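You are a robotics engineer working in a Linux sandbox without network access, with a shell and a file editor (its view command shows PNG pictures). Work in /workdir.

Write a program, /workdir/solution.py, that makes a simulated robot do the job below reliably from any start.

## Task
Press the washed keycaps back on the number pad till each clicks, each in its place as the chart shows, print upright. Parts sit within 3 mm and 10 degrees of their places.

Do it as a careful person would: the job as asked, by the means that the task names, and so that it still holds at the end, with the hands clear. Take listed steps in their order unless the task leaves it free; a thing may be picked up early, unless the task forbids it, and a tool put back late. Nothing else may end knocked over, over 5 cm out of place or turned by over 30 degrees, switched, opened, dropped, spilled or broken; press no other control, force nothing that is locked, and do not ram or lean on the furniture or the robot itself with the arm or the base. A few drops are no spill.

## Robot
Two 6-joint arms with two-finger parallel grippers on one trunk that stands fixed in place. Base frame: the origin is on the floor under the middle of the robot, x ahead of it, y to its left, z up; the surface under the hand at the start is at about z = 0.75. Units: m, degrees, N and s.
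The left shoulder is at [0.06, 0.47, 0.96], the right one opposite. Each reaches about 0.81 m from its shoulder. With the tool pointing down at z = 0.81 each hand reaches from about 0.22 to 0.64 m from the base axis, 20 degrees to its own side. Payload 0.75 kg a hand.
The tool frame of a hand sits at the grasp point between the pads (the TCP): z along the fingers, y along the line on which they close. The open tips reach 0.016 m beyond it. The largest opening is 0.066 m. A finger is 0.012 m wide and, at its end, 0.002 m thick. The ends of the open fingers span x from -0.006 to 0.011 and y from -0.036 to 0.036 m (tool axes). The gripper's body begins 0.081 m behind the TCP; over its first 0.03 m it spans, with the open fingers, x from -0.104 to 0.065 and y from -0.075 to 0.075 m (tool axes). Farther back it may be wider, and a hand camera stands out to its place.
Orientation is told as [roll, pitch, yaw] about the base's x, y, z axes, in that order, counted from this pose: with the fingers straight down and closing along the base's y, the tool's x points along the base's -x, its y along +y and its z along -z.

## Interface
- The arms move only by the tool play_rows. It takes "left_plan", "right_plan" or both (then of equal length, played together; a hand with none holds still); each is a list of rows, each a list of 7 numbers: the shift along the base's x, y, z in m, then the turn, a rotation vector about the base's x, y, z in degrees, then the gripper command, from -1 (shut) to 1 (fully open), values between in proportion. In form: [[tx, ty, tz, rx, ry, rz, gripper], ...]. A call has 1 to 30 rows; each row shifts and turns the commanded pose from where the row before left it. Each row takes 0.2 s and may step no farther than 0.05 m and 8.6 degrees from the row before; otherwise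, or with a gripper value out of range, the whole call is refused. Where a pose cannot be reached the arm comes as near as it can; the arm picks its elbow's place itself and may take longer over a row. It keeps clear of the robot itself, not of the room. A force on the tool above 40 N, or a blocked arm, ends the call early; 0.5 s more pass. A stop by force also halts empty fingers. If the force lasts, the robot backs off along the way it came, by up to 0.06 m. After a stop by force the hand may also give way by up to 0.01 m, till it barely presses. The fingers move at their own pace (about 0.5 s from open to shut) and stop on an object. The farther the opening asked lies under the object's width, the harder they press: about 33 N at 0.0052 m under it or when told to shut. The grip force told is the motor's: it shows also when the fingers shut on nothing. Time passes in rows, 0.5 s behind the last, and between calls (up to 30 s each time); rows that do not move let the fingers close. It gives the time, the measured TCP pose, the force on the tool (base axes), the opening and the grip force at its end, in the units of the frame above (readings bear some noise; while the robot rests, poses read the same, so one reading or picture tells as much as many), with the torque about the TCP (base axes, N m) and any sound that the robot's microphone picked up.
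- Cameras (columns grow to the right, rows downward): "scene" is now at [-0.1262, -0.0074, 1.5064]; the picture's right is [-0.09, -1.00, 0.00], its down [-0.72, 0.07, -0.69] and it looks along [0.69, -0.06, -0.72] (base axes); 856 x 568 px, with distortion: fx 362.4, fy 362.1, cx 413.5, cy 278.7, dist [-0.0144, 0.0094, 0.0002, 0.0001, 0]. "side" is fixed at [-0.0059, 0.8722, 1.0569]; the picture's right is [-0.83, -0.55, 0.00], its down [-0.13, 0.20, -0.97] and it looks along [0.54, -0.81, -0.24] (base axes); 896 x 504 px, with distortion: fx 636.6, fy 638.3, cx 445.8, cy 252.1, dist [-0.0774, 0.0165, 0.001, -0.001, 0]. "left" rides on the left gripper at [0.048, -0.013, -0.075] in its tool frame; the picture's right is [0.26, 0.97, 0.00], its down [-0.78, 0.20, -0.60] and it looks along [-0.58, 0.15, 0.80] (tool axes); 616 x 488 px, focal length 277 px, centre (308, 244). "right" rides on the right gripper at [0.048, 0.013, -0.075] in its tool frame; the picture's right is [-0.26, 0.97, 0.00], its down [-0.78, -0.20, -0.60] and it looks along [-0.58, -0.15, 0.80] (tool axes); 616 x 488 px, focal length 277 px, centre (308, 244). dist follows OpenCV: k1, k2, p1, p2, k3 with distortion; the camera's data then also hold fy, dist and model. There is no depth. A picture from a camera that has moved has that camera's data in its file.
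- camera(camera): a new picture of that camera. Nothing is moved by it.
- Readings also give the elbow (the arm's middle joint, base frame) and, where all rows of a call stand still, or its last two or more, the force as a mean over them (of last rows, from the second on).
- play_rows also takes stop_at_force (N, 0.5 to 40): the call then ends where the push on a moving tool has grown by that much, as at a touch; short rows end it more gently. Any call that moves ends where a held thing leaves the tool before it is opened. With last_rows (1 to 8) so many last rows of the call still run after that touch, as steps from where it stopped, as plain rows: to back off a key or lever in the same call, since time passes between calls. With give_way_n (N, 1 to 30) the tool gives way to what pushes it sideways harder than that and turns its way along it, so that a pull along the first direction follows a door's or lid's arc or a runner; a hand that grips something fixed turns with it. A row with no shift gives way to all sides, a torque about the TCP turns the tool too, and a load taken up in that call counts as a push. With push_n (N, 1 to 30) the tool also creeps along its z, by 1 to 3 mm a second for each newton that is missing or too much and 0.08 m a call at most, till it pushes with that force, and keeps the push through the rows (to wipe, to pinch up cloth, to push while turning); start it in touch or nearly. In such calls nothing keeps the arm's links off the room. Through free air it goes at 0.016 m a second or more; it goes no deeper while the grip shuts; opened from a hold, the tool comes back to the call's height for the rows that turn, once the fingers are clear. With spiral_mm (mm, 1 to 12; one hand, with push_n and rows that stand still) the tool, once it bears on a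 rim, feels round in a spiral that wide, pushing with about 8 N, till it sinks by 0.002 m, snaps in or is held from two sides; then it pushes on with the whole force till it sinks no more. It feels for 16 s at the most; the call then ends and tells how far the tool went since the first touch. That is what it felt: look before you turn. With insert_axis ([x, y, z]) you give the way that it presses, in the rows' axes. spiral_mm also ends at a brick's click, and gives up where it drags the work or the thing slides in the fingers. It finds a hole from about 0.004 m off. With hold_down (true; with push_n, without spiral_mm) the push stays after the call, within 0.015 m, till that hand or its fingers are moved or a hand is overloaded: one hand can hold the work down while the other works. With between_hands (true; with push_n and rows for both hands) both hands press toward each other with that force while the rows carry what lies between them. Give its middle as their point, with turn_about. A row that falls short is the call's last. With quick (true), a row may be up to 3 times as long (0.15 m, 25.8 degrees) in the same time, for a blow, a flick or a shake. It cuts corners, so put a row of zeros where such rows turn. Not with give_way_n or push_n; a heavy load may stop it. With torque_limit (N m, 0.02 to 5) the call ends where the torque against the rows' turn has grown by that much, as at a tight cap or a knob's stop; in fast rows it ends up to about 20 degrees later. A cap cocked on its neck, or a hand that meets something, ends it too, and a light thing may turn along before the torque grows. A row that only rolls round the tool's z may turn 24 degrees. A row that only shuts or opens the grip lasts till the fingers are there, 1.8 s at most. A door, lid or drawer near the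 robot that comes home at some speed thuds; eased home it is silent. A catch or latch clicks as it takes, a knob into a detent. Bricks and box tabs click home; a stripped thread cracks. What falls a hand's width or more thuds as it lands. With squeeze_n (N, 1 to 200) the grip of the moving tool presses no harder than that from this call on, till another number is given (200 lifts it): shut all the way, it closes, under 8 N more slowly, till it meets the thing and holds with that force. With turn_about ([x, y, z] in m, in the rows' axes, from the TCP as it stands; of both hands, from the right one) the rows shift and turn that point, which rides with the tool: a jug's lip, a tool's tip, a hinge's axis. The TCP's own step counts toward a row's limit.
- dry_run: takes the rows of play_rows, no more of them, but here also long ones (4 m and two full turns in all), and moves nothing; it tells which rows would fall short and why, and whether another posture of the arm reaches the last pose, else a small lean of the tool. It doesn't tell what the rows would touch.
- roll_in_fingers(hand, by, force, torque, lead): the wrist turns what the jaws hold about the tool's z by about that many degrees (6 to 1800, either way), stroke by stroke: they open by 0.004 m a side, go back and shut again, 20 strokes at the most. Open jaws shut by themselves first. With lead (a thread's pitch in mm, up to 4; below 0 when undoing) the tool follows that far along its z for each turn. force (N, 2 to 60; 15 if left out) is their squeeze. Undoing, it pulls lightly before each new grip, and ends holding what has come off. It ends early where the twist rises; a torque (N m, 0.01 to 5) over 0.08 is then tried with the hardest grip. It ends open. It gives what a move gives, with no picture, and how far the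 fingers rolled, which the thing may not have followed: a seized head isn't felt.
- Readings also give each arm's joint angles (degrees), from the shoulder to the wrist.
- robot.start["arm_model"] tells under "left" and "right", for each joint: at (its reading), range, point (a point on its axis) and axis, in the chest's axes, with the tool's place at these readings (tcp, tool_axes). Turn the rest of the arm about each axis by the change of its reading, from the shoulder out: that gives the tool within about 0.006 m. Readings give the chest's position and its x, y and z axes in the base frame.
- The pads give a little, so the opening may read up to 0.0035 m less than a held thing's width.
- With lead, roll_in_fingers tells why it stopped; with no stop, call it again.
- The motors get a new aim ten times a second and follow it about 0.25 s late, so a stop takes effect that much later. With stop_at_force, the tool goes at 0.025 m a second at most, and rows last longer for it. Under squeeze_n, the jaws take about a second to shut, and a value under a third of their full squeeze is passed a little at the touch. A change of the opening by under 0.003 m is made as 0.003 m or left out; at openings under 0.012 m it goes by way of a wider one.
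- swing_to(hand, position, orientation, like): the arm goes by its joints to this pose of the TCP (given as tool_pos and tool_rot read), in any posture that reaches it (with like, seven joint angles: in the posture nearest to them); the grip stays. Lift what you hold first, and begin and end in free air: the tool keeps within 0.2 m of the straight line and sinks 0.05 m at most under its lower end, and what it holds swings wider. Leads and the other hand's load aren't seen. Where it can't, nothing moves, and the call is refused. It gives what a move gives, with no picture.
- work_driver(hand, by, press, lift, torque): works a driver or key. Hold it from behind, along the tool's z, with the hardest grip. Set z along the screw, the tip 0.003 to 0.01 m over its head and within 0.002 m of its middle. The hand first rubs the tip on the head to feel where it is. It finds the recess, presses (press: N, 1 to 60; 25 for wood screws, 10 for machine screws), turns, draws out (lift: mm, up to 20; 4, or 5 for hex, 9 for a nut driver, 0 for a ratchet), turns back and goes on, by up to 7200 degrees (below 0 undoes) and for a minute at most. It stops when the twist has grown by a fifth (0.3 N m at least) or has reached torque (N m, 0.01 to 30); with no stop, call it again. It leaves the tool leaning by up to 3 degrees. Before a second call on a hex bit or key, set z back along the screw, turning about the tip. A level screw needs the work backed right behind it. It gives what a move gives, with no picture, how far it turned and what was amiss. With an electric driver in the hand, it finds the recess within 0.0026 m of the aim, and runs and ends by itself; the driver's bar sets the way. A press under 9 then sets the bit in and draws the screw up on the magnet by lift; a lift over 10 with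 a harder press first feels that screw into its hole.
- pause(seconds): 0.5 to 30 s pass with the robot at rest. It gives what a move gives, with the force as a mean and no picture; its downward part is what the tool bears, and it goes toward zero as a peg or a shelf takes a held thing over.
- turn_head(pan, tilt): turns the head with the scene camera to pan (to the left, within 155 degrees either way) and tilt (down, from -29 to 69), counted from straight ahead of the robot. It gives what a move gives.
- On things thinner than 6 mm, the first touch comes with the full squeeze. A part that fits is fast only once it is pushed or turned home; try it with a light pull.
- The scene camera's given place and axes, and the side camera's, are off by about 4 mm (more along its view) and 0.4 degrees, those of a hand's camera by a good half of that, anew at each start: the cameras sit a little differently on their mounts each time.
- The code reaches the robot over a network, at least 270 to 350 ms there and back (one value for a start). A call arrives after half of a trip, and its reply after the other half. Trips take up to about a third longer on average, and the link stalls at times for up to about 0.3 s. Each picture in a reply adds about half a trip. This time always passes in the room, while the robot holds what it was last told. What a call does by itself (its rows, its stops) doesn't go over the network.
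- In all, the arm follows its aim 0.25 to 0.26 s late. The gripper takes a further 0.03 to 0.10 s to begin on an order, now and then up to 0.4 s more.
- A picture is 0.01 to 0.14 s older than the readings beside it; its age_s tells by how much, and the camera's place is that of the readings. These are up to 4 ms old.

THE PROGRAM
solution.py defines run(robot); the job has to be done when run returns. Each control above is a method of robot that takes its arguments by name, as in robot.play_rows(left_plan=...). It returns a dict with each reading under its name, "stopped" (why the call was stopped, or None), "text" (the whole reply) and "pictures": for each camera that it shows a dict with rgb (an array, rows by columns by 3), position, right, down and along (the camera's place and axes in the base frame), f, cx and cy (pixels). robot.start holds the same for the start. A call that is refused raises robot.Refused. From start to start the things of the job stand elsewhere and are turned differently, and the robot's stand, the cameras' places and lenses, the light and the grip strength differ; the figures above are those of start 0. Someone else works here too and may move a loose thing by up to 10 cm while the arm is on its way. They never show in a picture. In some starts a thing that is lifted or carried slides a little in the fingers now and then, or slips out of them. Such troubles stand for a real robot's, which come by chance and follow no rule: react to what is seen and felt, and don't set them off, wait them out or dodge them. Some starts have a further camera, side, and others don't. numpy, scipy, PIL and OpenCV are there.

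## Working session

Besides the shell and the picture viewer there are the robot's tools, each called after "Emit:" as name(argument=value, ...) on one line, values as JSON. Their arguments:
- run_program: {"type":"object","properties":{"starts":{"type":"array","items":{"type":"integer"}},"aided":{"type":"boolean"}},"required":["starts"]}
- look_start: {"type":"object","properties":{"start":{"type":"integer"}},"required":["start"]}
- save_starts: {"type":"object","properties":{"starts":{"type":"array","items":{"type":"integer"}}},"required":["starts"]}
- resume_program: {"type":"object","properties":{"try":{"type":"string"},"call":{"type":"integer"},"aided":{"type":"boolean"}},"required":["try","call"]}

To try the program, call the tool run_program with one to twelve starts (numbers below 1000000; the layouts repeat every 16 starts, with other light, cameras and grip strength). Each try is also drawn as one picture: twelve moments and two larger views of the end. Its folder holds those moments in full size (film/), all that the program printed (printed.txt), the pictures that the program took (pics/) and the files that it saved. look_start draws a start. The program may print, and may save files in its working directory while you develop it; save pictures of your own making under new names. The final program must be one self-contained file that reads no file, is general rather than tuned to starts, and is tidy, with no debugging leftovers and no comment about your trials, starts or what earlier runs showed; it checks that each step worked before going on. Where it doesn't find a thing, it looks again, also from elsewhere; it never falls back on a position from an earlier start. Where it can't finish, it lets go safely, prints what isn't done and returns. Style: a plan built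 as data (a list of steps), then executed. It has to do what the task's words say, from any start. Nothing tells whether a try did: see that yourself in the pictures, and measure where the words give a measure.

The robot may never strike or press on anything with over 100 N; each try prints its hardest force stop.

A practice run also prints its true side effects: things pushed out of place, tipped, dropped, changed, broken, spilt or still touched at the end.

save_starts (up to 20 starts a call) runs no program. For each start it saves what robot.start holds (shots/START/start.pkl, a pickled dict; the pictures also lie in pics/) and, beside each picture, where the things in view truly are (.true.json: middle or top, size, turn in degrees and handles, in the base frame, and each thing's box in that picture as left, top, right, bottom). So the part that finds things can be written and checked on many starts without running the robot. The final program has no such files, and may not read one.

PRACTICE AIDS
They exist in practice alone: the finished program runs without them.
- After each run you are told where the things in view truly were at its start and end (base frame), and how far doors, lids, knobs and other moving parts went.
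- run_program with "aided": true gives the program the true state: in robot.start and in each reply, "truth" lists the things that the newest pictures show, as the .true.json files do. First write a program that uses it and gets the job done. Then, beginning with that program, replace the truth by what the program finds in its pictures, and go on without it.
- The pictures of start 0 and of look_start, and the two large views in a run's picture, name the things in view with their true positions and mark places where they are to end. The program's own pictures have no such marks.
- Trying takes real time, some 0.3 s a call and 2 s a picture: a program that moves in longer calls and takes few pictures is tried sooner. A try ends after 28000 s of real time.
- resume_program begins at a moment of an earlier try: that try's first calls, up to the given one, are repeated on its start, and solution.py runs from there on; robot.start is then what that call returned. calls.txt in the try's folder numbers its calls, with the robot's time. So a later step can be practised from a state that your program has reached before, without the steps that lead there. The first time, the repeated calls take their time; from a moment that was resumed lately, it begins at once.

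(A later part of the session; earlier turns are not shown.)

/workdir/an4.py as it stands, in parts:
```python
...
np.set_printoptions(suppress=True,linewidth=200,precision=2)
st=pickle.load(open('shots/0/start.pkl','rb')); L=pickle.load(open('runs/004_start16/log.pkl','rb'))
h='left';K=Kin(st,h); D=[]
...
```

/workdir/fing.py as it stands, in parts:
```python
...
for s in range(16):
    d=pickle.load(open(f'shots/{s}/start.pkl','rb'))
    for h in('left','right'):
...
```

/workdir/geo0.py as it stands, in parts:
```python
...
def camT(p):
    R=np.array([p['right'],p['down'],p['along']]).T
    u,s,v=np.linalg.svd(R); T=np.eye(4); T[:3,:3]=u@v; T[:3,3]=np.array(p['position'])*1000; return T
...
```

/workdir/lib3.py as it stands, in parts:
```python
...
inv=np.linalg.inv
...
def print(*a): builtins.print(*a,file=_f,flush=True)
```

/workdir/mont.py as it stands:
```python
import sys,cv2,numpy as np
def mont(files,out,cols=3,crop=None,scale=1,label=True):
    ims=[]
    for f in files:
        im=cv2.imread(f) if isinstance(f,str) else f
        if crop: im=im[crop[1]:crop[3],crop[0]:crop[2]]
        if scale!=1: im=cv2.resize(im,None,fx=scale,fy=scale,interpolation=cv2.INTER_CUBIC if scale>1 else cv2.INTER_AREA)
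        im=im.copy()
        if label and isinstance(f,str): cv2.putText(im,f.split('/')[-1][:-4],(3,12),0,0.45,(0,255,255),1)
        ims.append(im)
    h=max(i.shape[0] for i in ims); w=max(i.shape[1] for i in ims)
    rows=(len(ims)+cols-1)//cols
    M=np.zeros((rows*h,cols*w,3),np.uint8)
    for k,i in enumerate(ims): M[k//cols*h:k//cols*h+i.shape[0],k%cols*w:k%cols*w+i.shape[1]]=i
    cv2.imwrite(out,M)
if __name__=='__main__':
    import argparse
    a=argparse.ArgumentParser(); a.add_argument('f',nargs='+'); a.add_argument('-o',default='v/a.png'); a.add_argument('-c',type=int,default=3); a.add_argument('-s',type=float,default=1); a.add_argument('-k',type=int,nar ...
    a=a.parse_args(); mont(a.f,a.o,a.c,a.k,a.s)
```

Emit:
run_program(starts=[0], aided=true)

```text
start 0: the program ran to its end; ended at 83 s after 64 calls; force stops 0; side effects: none; picture: runs/008_start0/film.png
truly, at the start (base frame, m): number pad middle [0.454, 0.139, 0.758], turned -14.0 degrees; lock keycap middle [0.465, 0.353, 0.76], turned -102.0 degrees; slash keycap middle [0.386, -0.116, 0.76], turned -88.0 degrees; star keycap middle [0.523, 0.482, 0.76], turned -101.0 degrees; minus keycap middle [0.445, -0.112, 0.76], turned -17.0 degrees; seven keycap middle [0.386, -0.179, 0.76], turned -97.0 degrees; eight keycap middle [0.506, -0.235, 0.76], turned -77.0 degrees; nine keycap middle [0.404, 0.414, 0.76], turned 168.0 degrees; plus keycap middle [0.522, 0.411, 0.76], turned -104.0 degrees; four keycap middle [0.443, -0.175, 0.76], turned -86.0 degrees; five keycap middle [0.468, 0.484, 0.76], turned -96.0 degrees; six keycap middle [0.448, -0.238, 0.76], turned 4.0 degrees; one keycap middle [0.5, -0.172, 0.76], turned -65.0 degrees; two keycap middle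 [0.408, 0.481, 0.76], turned -68.0 degrees; three keycap middle [0.467, 0.417, 0.76], turned -177.0 degrees; enter keycap middle [0.523, 0.351, 0.76], turned -75.0 degrees
truly, at the end (base frame, m): number pad middle [0.47, 0.056, 0.758], turned -13.0 degrees; lock keycap middle [0.465, 0.353, 0.76], turned -102.0 degrees; slash keycap middle [0.386, -0.116, 0.76], turned -88.0 degrees; star keycap middle [0.523, 0.482, 0.76], turned -101.0 degrees; minus keycap middle [0.445, -0.112, 0.76], turned -17.0 degrees; seven keycap middle [0.386, -0.179, 0.76], turned -97.0 degrees; eight keycap middle [0.506, -0.235, 0.76], turned -77.0 degrees; nine keycap middle [0.404, 0.414, 0.76], turned 168.0 degrees; plus keycap middle [0.522, 0.41, 0.76], turned -104.0 degrees; four keycap middle [0.443, -0.175, 0.76], turned -86.0 degrees; five keycap middle [0.468, 0.484, 0.76], turned -96.0 degrees; six keycap middle [0.448, -0.238, 0.76], turned 4.0 degrees; one keycap middle [0.5, -0.172, 0.76], turned -65.0 degrees; two keycap middle [0.408, 0.481, 0.76], turned -68.0 degrees; three keycap middle [0.487, 0.087, 0.779], turned -15.0 degrees; enter keycap middle [0.523, 0.351, 0.76], turned -75.0 degrees
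```

```bash
cd /workdir; d=$(ls -d runs/* | tail -1); sed 's/dq.*F/F/' $d/dbg.txt | tr -s ' '; python3 mont.py $(ls $d/pics/*right.png | tail -14) -k 230 120 390 250 -s 2.2 -c 5
```

```text
mount left [-0.02 0.17 -0.27 -0.11 2.17 0.71] 0.13
mount right [-0.12 -0.12 0.12 4.5 1.97 -1.03] 0.11
opening 0.032 0.2 
hover err [ 1.41 -0.31 0.5 ] [ 0.01 -0.1 -0.1 ] F [1.0, -0.6, 2.7] 
cap [466.29 418.18 767.56] [ 0.12 -0.05 -0.19] 0.13421103516757482
near err [1.24 0.64 0.25] [-0.11 -0.15 0.09] F [0.9, -0.6, 2.3] 
cap [466.59 418.3 767.31] [ 0.3 -0.12 0.15] 0.17143203626275152
down err [-0.47 -0.36 -0.89] [ 0.21 -0.05 -0.25] F [-1.1, -0.3, 1.3] 
open in hand [4.35 1.35 8.7 ] [ 0.2 -0.07 0.02] 0.15
opening 0.0167 16.1 
shut in hand [ 4.65 -0.32 6.75] [ 0.2 -0.07 2.39] 0.22
lift err [ 0.5 -1. 2.4] [-0.3 -0.02 0. ] F [-0.5, 0.2, -4.3] 
lifted in hand [ 4.65 -0.3 6.74] [ 0.2 -0.07 2.65] 0.21
over err [-1.63 -0.9 -2.93] [ 0.19 0.29 -0.05] F [-7.1, 5.6, 0.3] 
over err [-0.23 0.6 -2.73] [ 0.38 0.23 -0.05] F [0.9, -1.7, 2.5] 
 pad 3 0.0 [459.93 119.01 772.7 ] [ 2.74 1.21 -12.22] REL [-11.95 15.98 31.17] [-2.25 -1.23 -1.83]
to 26 err [-0.24 0.93 -1.08] [ 0.23 -0.25 0.39] F [-7.0, 6.8, 1.1] 
 pad 3 0.21 [478.79 115.43 776.14] [18.01 13.02 -8.42] REL [-25.48 6.21 21.75] [-13.67 -13.56 -3.06]
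to 20 err [-33.63 25.5 -3.03] [-0.92 0.07 -0.01] F [-0.9, 0.2, 0.6] 
 pad 4 0.09 [479.14 113.92 772.55] [ -0.94 1.71 -12.84] REL [-33.8 14.92 10.54] [16.57 13.22 4.5 ]
to 20 err [ 6. 7.13 -4.89] [0.69 0.63 0.65] F [11.1, -6.7, -3.5] 
 pad 4 0.06 [481.88 111.56 771.95] [ 0.37 2.15 -14.38] REL [ 1.21 10.77 16.21] [-0.77 0.17 2.19]
to 17 err [-2.12 -4.84 2.12] [-0.1 -0.02 -0.48] F [-9.0, 8.4, 1.1] 
 pad 6 0.06 [477.6 92.91 771.91] [ -0.01 1.29 -14.42] REL [-1.15 13.83 18.94] [ 0.18 0.86 -0.44]
to 16 err [-1.48 -3.55 2.62] [-0.38 -0.25 -0.38] F [10.4, -10.0, -1.3] 
 pad 6 0.06 [477.24 92.74 772.79] [ 0.75 0.93 -14.49] REL [-0.43 15.72 17.61] [-0.83 0.83 -0.29]
to 15 err [-0.75 -0.06 2.02] [0.12 0.02 0.12] F [-9.4, 6.1, 1.5] 
 pad 7 0.21 [476.36 93.1 772.06] [ -0.06 1.77 -13.9 ] REL [ 0.11 18.84 16.8 ] [ 0.48 0.48 -0.34]
to 14 err [-0.71 -0.47 2.82] [-0.07 0.08 0.02] F [-1.8, 3.1, 7.9] 
 pad 7 0.26 [476.48 93.07 771.99] [ -0.23 1.88 -13.92] REL [ 0.05 18.37 16.7 ] [ 0.48 0.4 -0.43]
to 13 err [-0.67 -0.58 3.62] [-0.1 -0.02 0.02] F [-1.1, -0.4, 10.6] 
 pad 7 0.33 [476.58 93.1 771.84] [ -0.31 1.79 -13.96] REL [ 0.03 18.21 16.62] [ 0.54 0.4 -0.39]
to 12 err [ 0.06 -0.99 4.22] [-0.26 -0.18 -0.08] F [-4.4, 2.8, 7.2] 
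 pad 7 0.38 [477.31 92.59 771.82] [ -0.37 1.81 -14.33] REL [ 0. 18.34 16.26] [ 0.48 0.19 -0.12]
to 11 err [ 0.2 -1.01 4.82] [-0.16 -0.21 -0.08] F [-5.2, 4.0, 7.2] 
 pad 7 0.39 [477.44 92.58 771.89] [ -0.37 1.79 -14.37] REL [-0.01 18.37 15.78] [ 0.59 0.21 -0.07]
to 10 err [ 0.53 -0.92 4.82] [-0.28 -0.28 -0.08] F [3.3, -2.8, 12.4] 
 pad 7 0.46 [477.64 92.67 771.83] [ -0.43 1.94 -14.3 ] REL [ 0.09 18.37 14.87] [ 0.55 -0.03 -0.15]
to 9 err [ 0.57 -1.03 5.82] [-0.28 -0.28 -0.08] F [-4.2, 3.5, 9.1] 
 pad 7 0.48 [477.65 92.58 771.92] [ -0.18 1.86 -14.34] REL [ 0.1 18.43 14.78] [ 0.3 0.02 -0.12]
to 8 err [ 0.61 -1.04 6.72] [-0.22 -0.4 -0.18] F [-2.4, 2.7, 12.5] 
 pad 7 0.49 [477.65 92.62 771.91] [ -0.23 1.76 -14.41] REL [ 0.13 18.41 14.66] [ 0.43 0.02 -0.14]
to 7 err [ 0.64 -1.05 7.72] [-0.22 -0.4 0.12] F [-9.8, 8.6, 9.6] 
 pad 7 0.52 [477.66 92.63 771.73] [ -0.52 1.97 -14.37] REL [ 0.1 18.31 14.86] [ 0.74 -0.15 0.13]
to 6 err [ 0.78 -1.06 8.81] [-0.48 -0.22 0.12] F [-9.1, 8.7, 11.1] 
opening 0.0245 0.0 
up err [ 0.5 -0.8 -0.6] [-0.12 -0.07 -0.1 ] F [2.1, -1.5, -4.0] 
```

View /workdir/v/a.png

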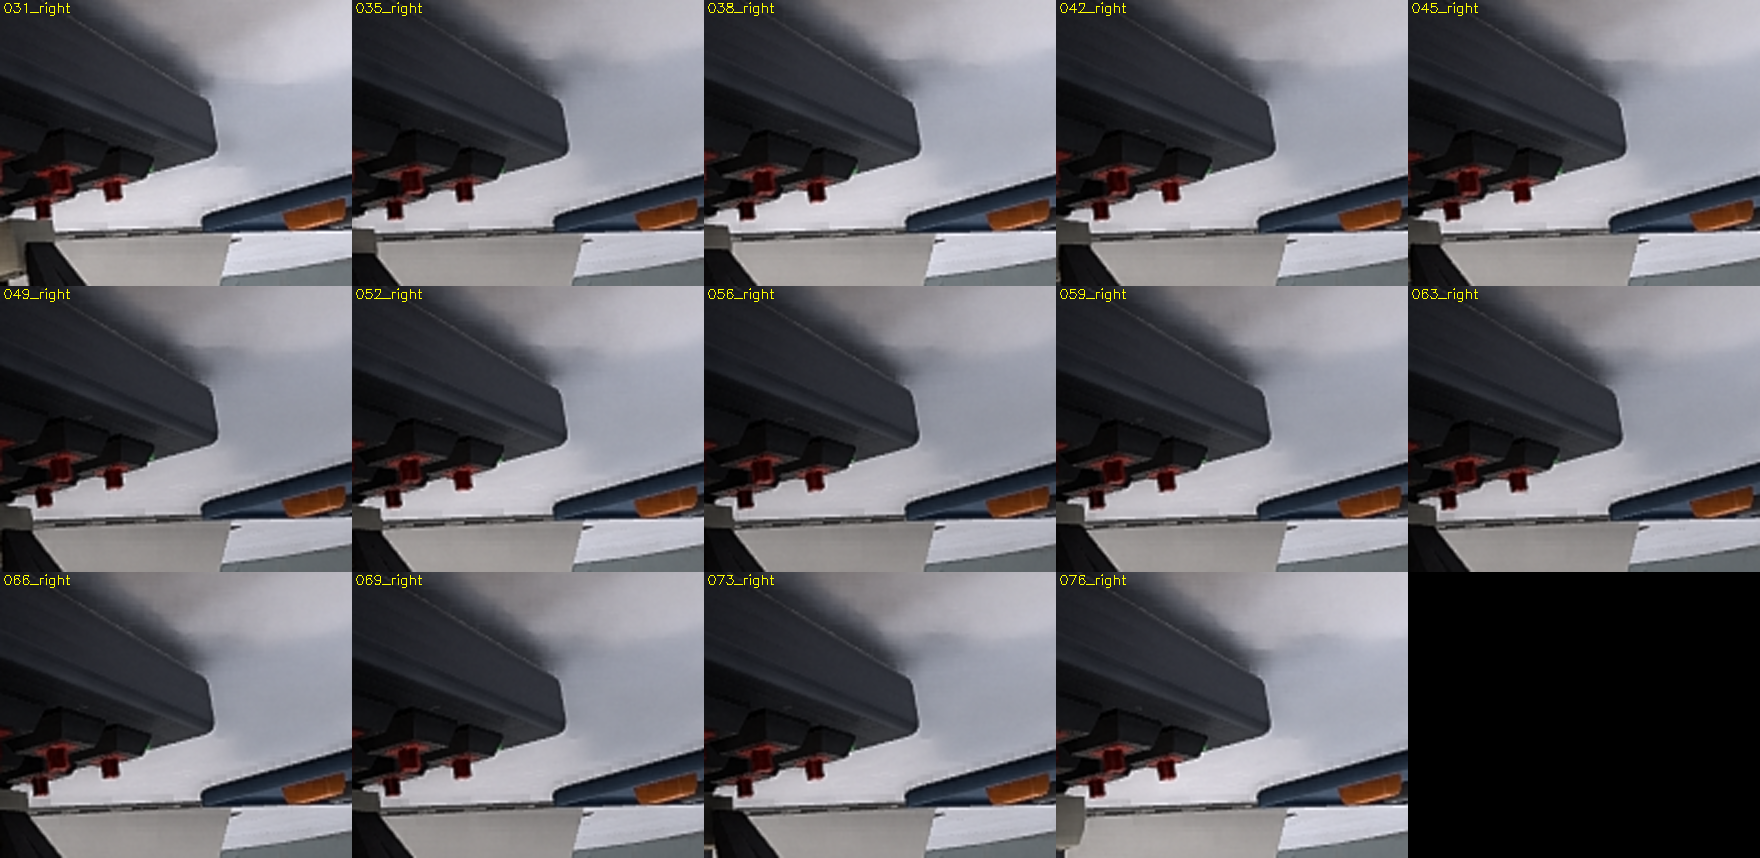

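```bash
cd /workdir; d=$(ls -d runs/* | tail -1); ls $d/film $d/pics | tr '\n' ' ' | sed 's/[0-9]*_[a-z]*.json//g'; sed -n 12,20p $d/calls.txt | tr '\n' ';'; python3 mont.py $(ls $d/pics/*left.png | sed -n '7p;20p;22p') $(ls $d/pics/*right.png | sed -n '3p;12p;14p') -s 0.9
```

```text
runs/008_start0/film: 00_0s.png 01_8s.png 02_20s.png 03_30s.png 04_37s.png 05_42s.png 06_53s.png 07_59s.png 08_64s.png 09_70s.png 10_82s.png 11_83s.png  runs/008_start0/pics:  000_left.png  000_right.png  000_scene.png  000_side.png  008_left.png  010_left.png  012_left.png  015_left.png  017_left.png  022_left.png  025_left.png  027_left.png  030_left.png  031_right.png  034_left.png  035_right.png  037_left.png  038_right.png  041_left.png  042_right.png  044_left.png  045_right.png  048_left.png  049_right.png  051_left.png  052_right.png  055_left.png  056_right.png  058_left.png  059_right.png  061_left.png  063_right.png  065_left.png  066_right.png  068_left.png  069_right.png  073_right.png  076_right.png  077_left.png 12 20.5 s camera;13 22.6 s play_rows;14 22.9 s camera;15 29.9 s play_rows;16 33.0 s play_rows;17 34.5 s play_rows;18 34.9 s camera;19 37.4 s play_rows;20 37.7 s camera;
```

View /workdir/v/a.png

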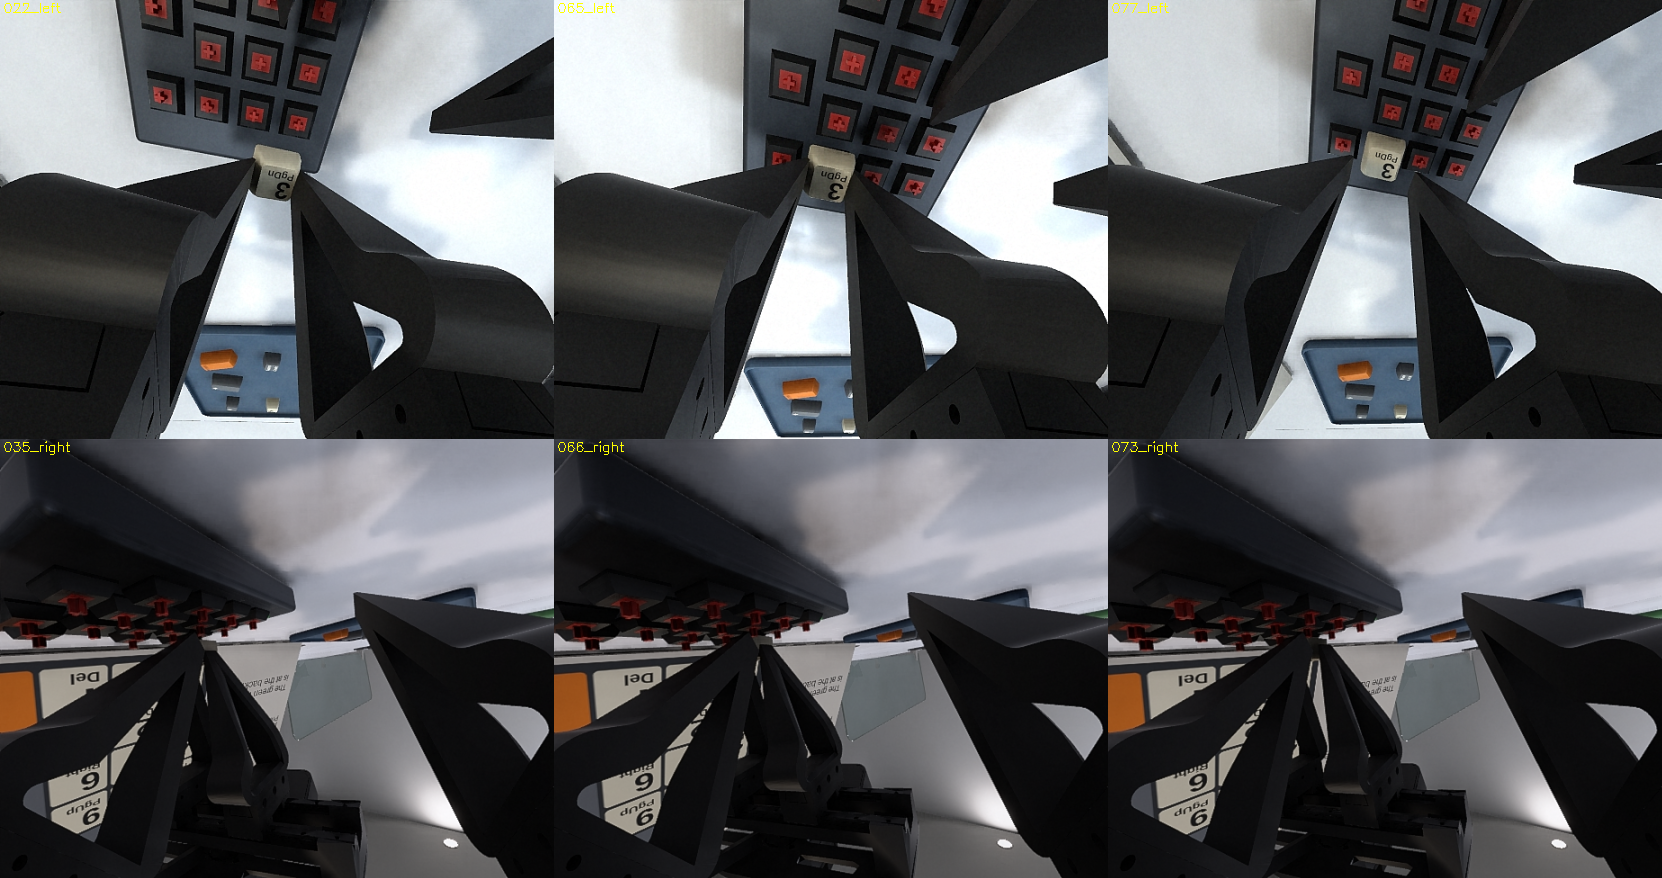

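```bash
cd /workdir; cat > rect.py <<'E'
from geo0 import *
from mont import mont
def projc(p,X):
    T=np.linalg.inv(camT(p)); Y=X@T[:3,:3].T+T[:3,3]; x=Y[...,0]/Y[...,2]; y=Y[...,1]/Y[...,2]; k=p.get('dist',np.zeros(5)); r=x*x+y*y; s=1+k[0]*r+k[1]*r*r
    return np.stack([x*s*p['f']+p['cx']-.5,y*s*p.get('fy',p['f'])+p['cy']-.5],-1)
ims=[]
for s in [0,3,4,9,12,15]:
    d=pickle.load(open(f'shots/{s}/start.pkl','rb')); p=d['pictures']['scene']
    gx,gy=np.mgrid[850:150:-2,700:-600:-2]; uv=projc(p,np.stack([gx,gy,gx*0+750],-1).astype(float)).astype(np.float32)
    im=cv2.remap(p['rgb'],uv[...,0],uv[...,1],1)[...,::-1].copy()
    for x in range(200,850,100): cv2.line(im,(0,(850-x)//2),(650,(850-x)//2),(0,255,255)); cv2.putText(im,str(x),(0,(850-x)//2),0,.4,(0,0,255))
    for y in range(-400,700,200): cv2.line(im,((700-y)//2,0),((700-y)//2,350),(0,255,255))
    ims.append(im)
mont(ims,'v/a.png',3)
d=pickle.load(open('shots/0/start.pkl','rb'))
def ray(p,u):
    n=cv2.undistortPoints(np.array([[u]],float),np.array([[p['f'],0,p['cx']],[0,p['fy'],p['cy']],[0,0,1]]),p['dist'])[0,0]; T=camT(p); return T[:3,3],T[:3,:3]@[*n,1]
def tri(a,b):
    (o,r),(o2,r2)=ray(d['pictures']['scene'],a),ray(d['pictures']['side'],b); t=np.linalg.lstsq(np.c_[r,-r2],o2-o,rcond=None)[0]; return (o+r*t[0]).round(),(o2+r2*t[1]).round()
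print('platform corner',tri((63,436),(439,477))); print('chart top right',tri((392,161),(365,116)))
E
python3 rect.py
```

```text
platform corner (array([176., 602., 838.]), array([179., 602., 840.]))
chart top right (array([ 779.,  -32., 1021.]), array([ 776.,  -34., 1017.]))
```

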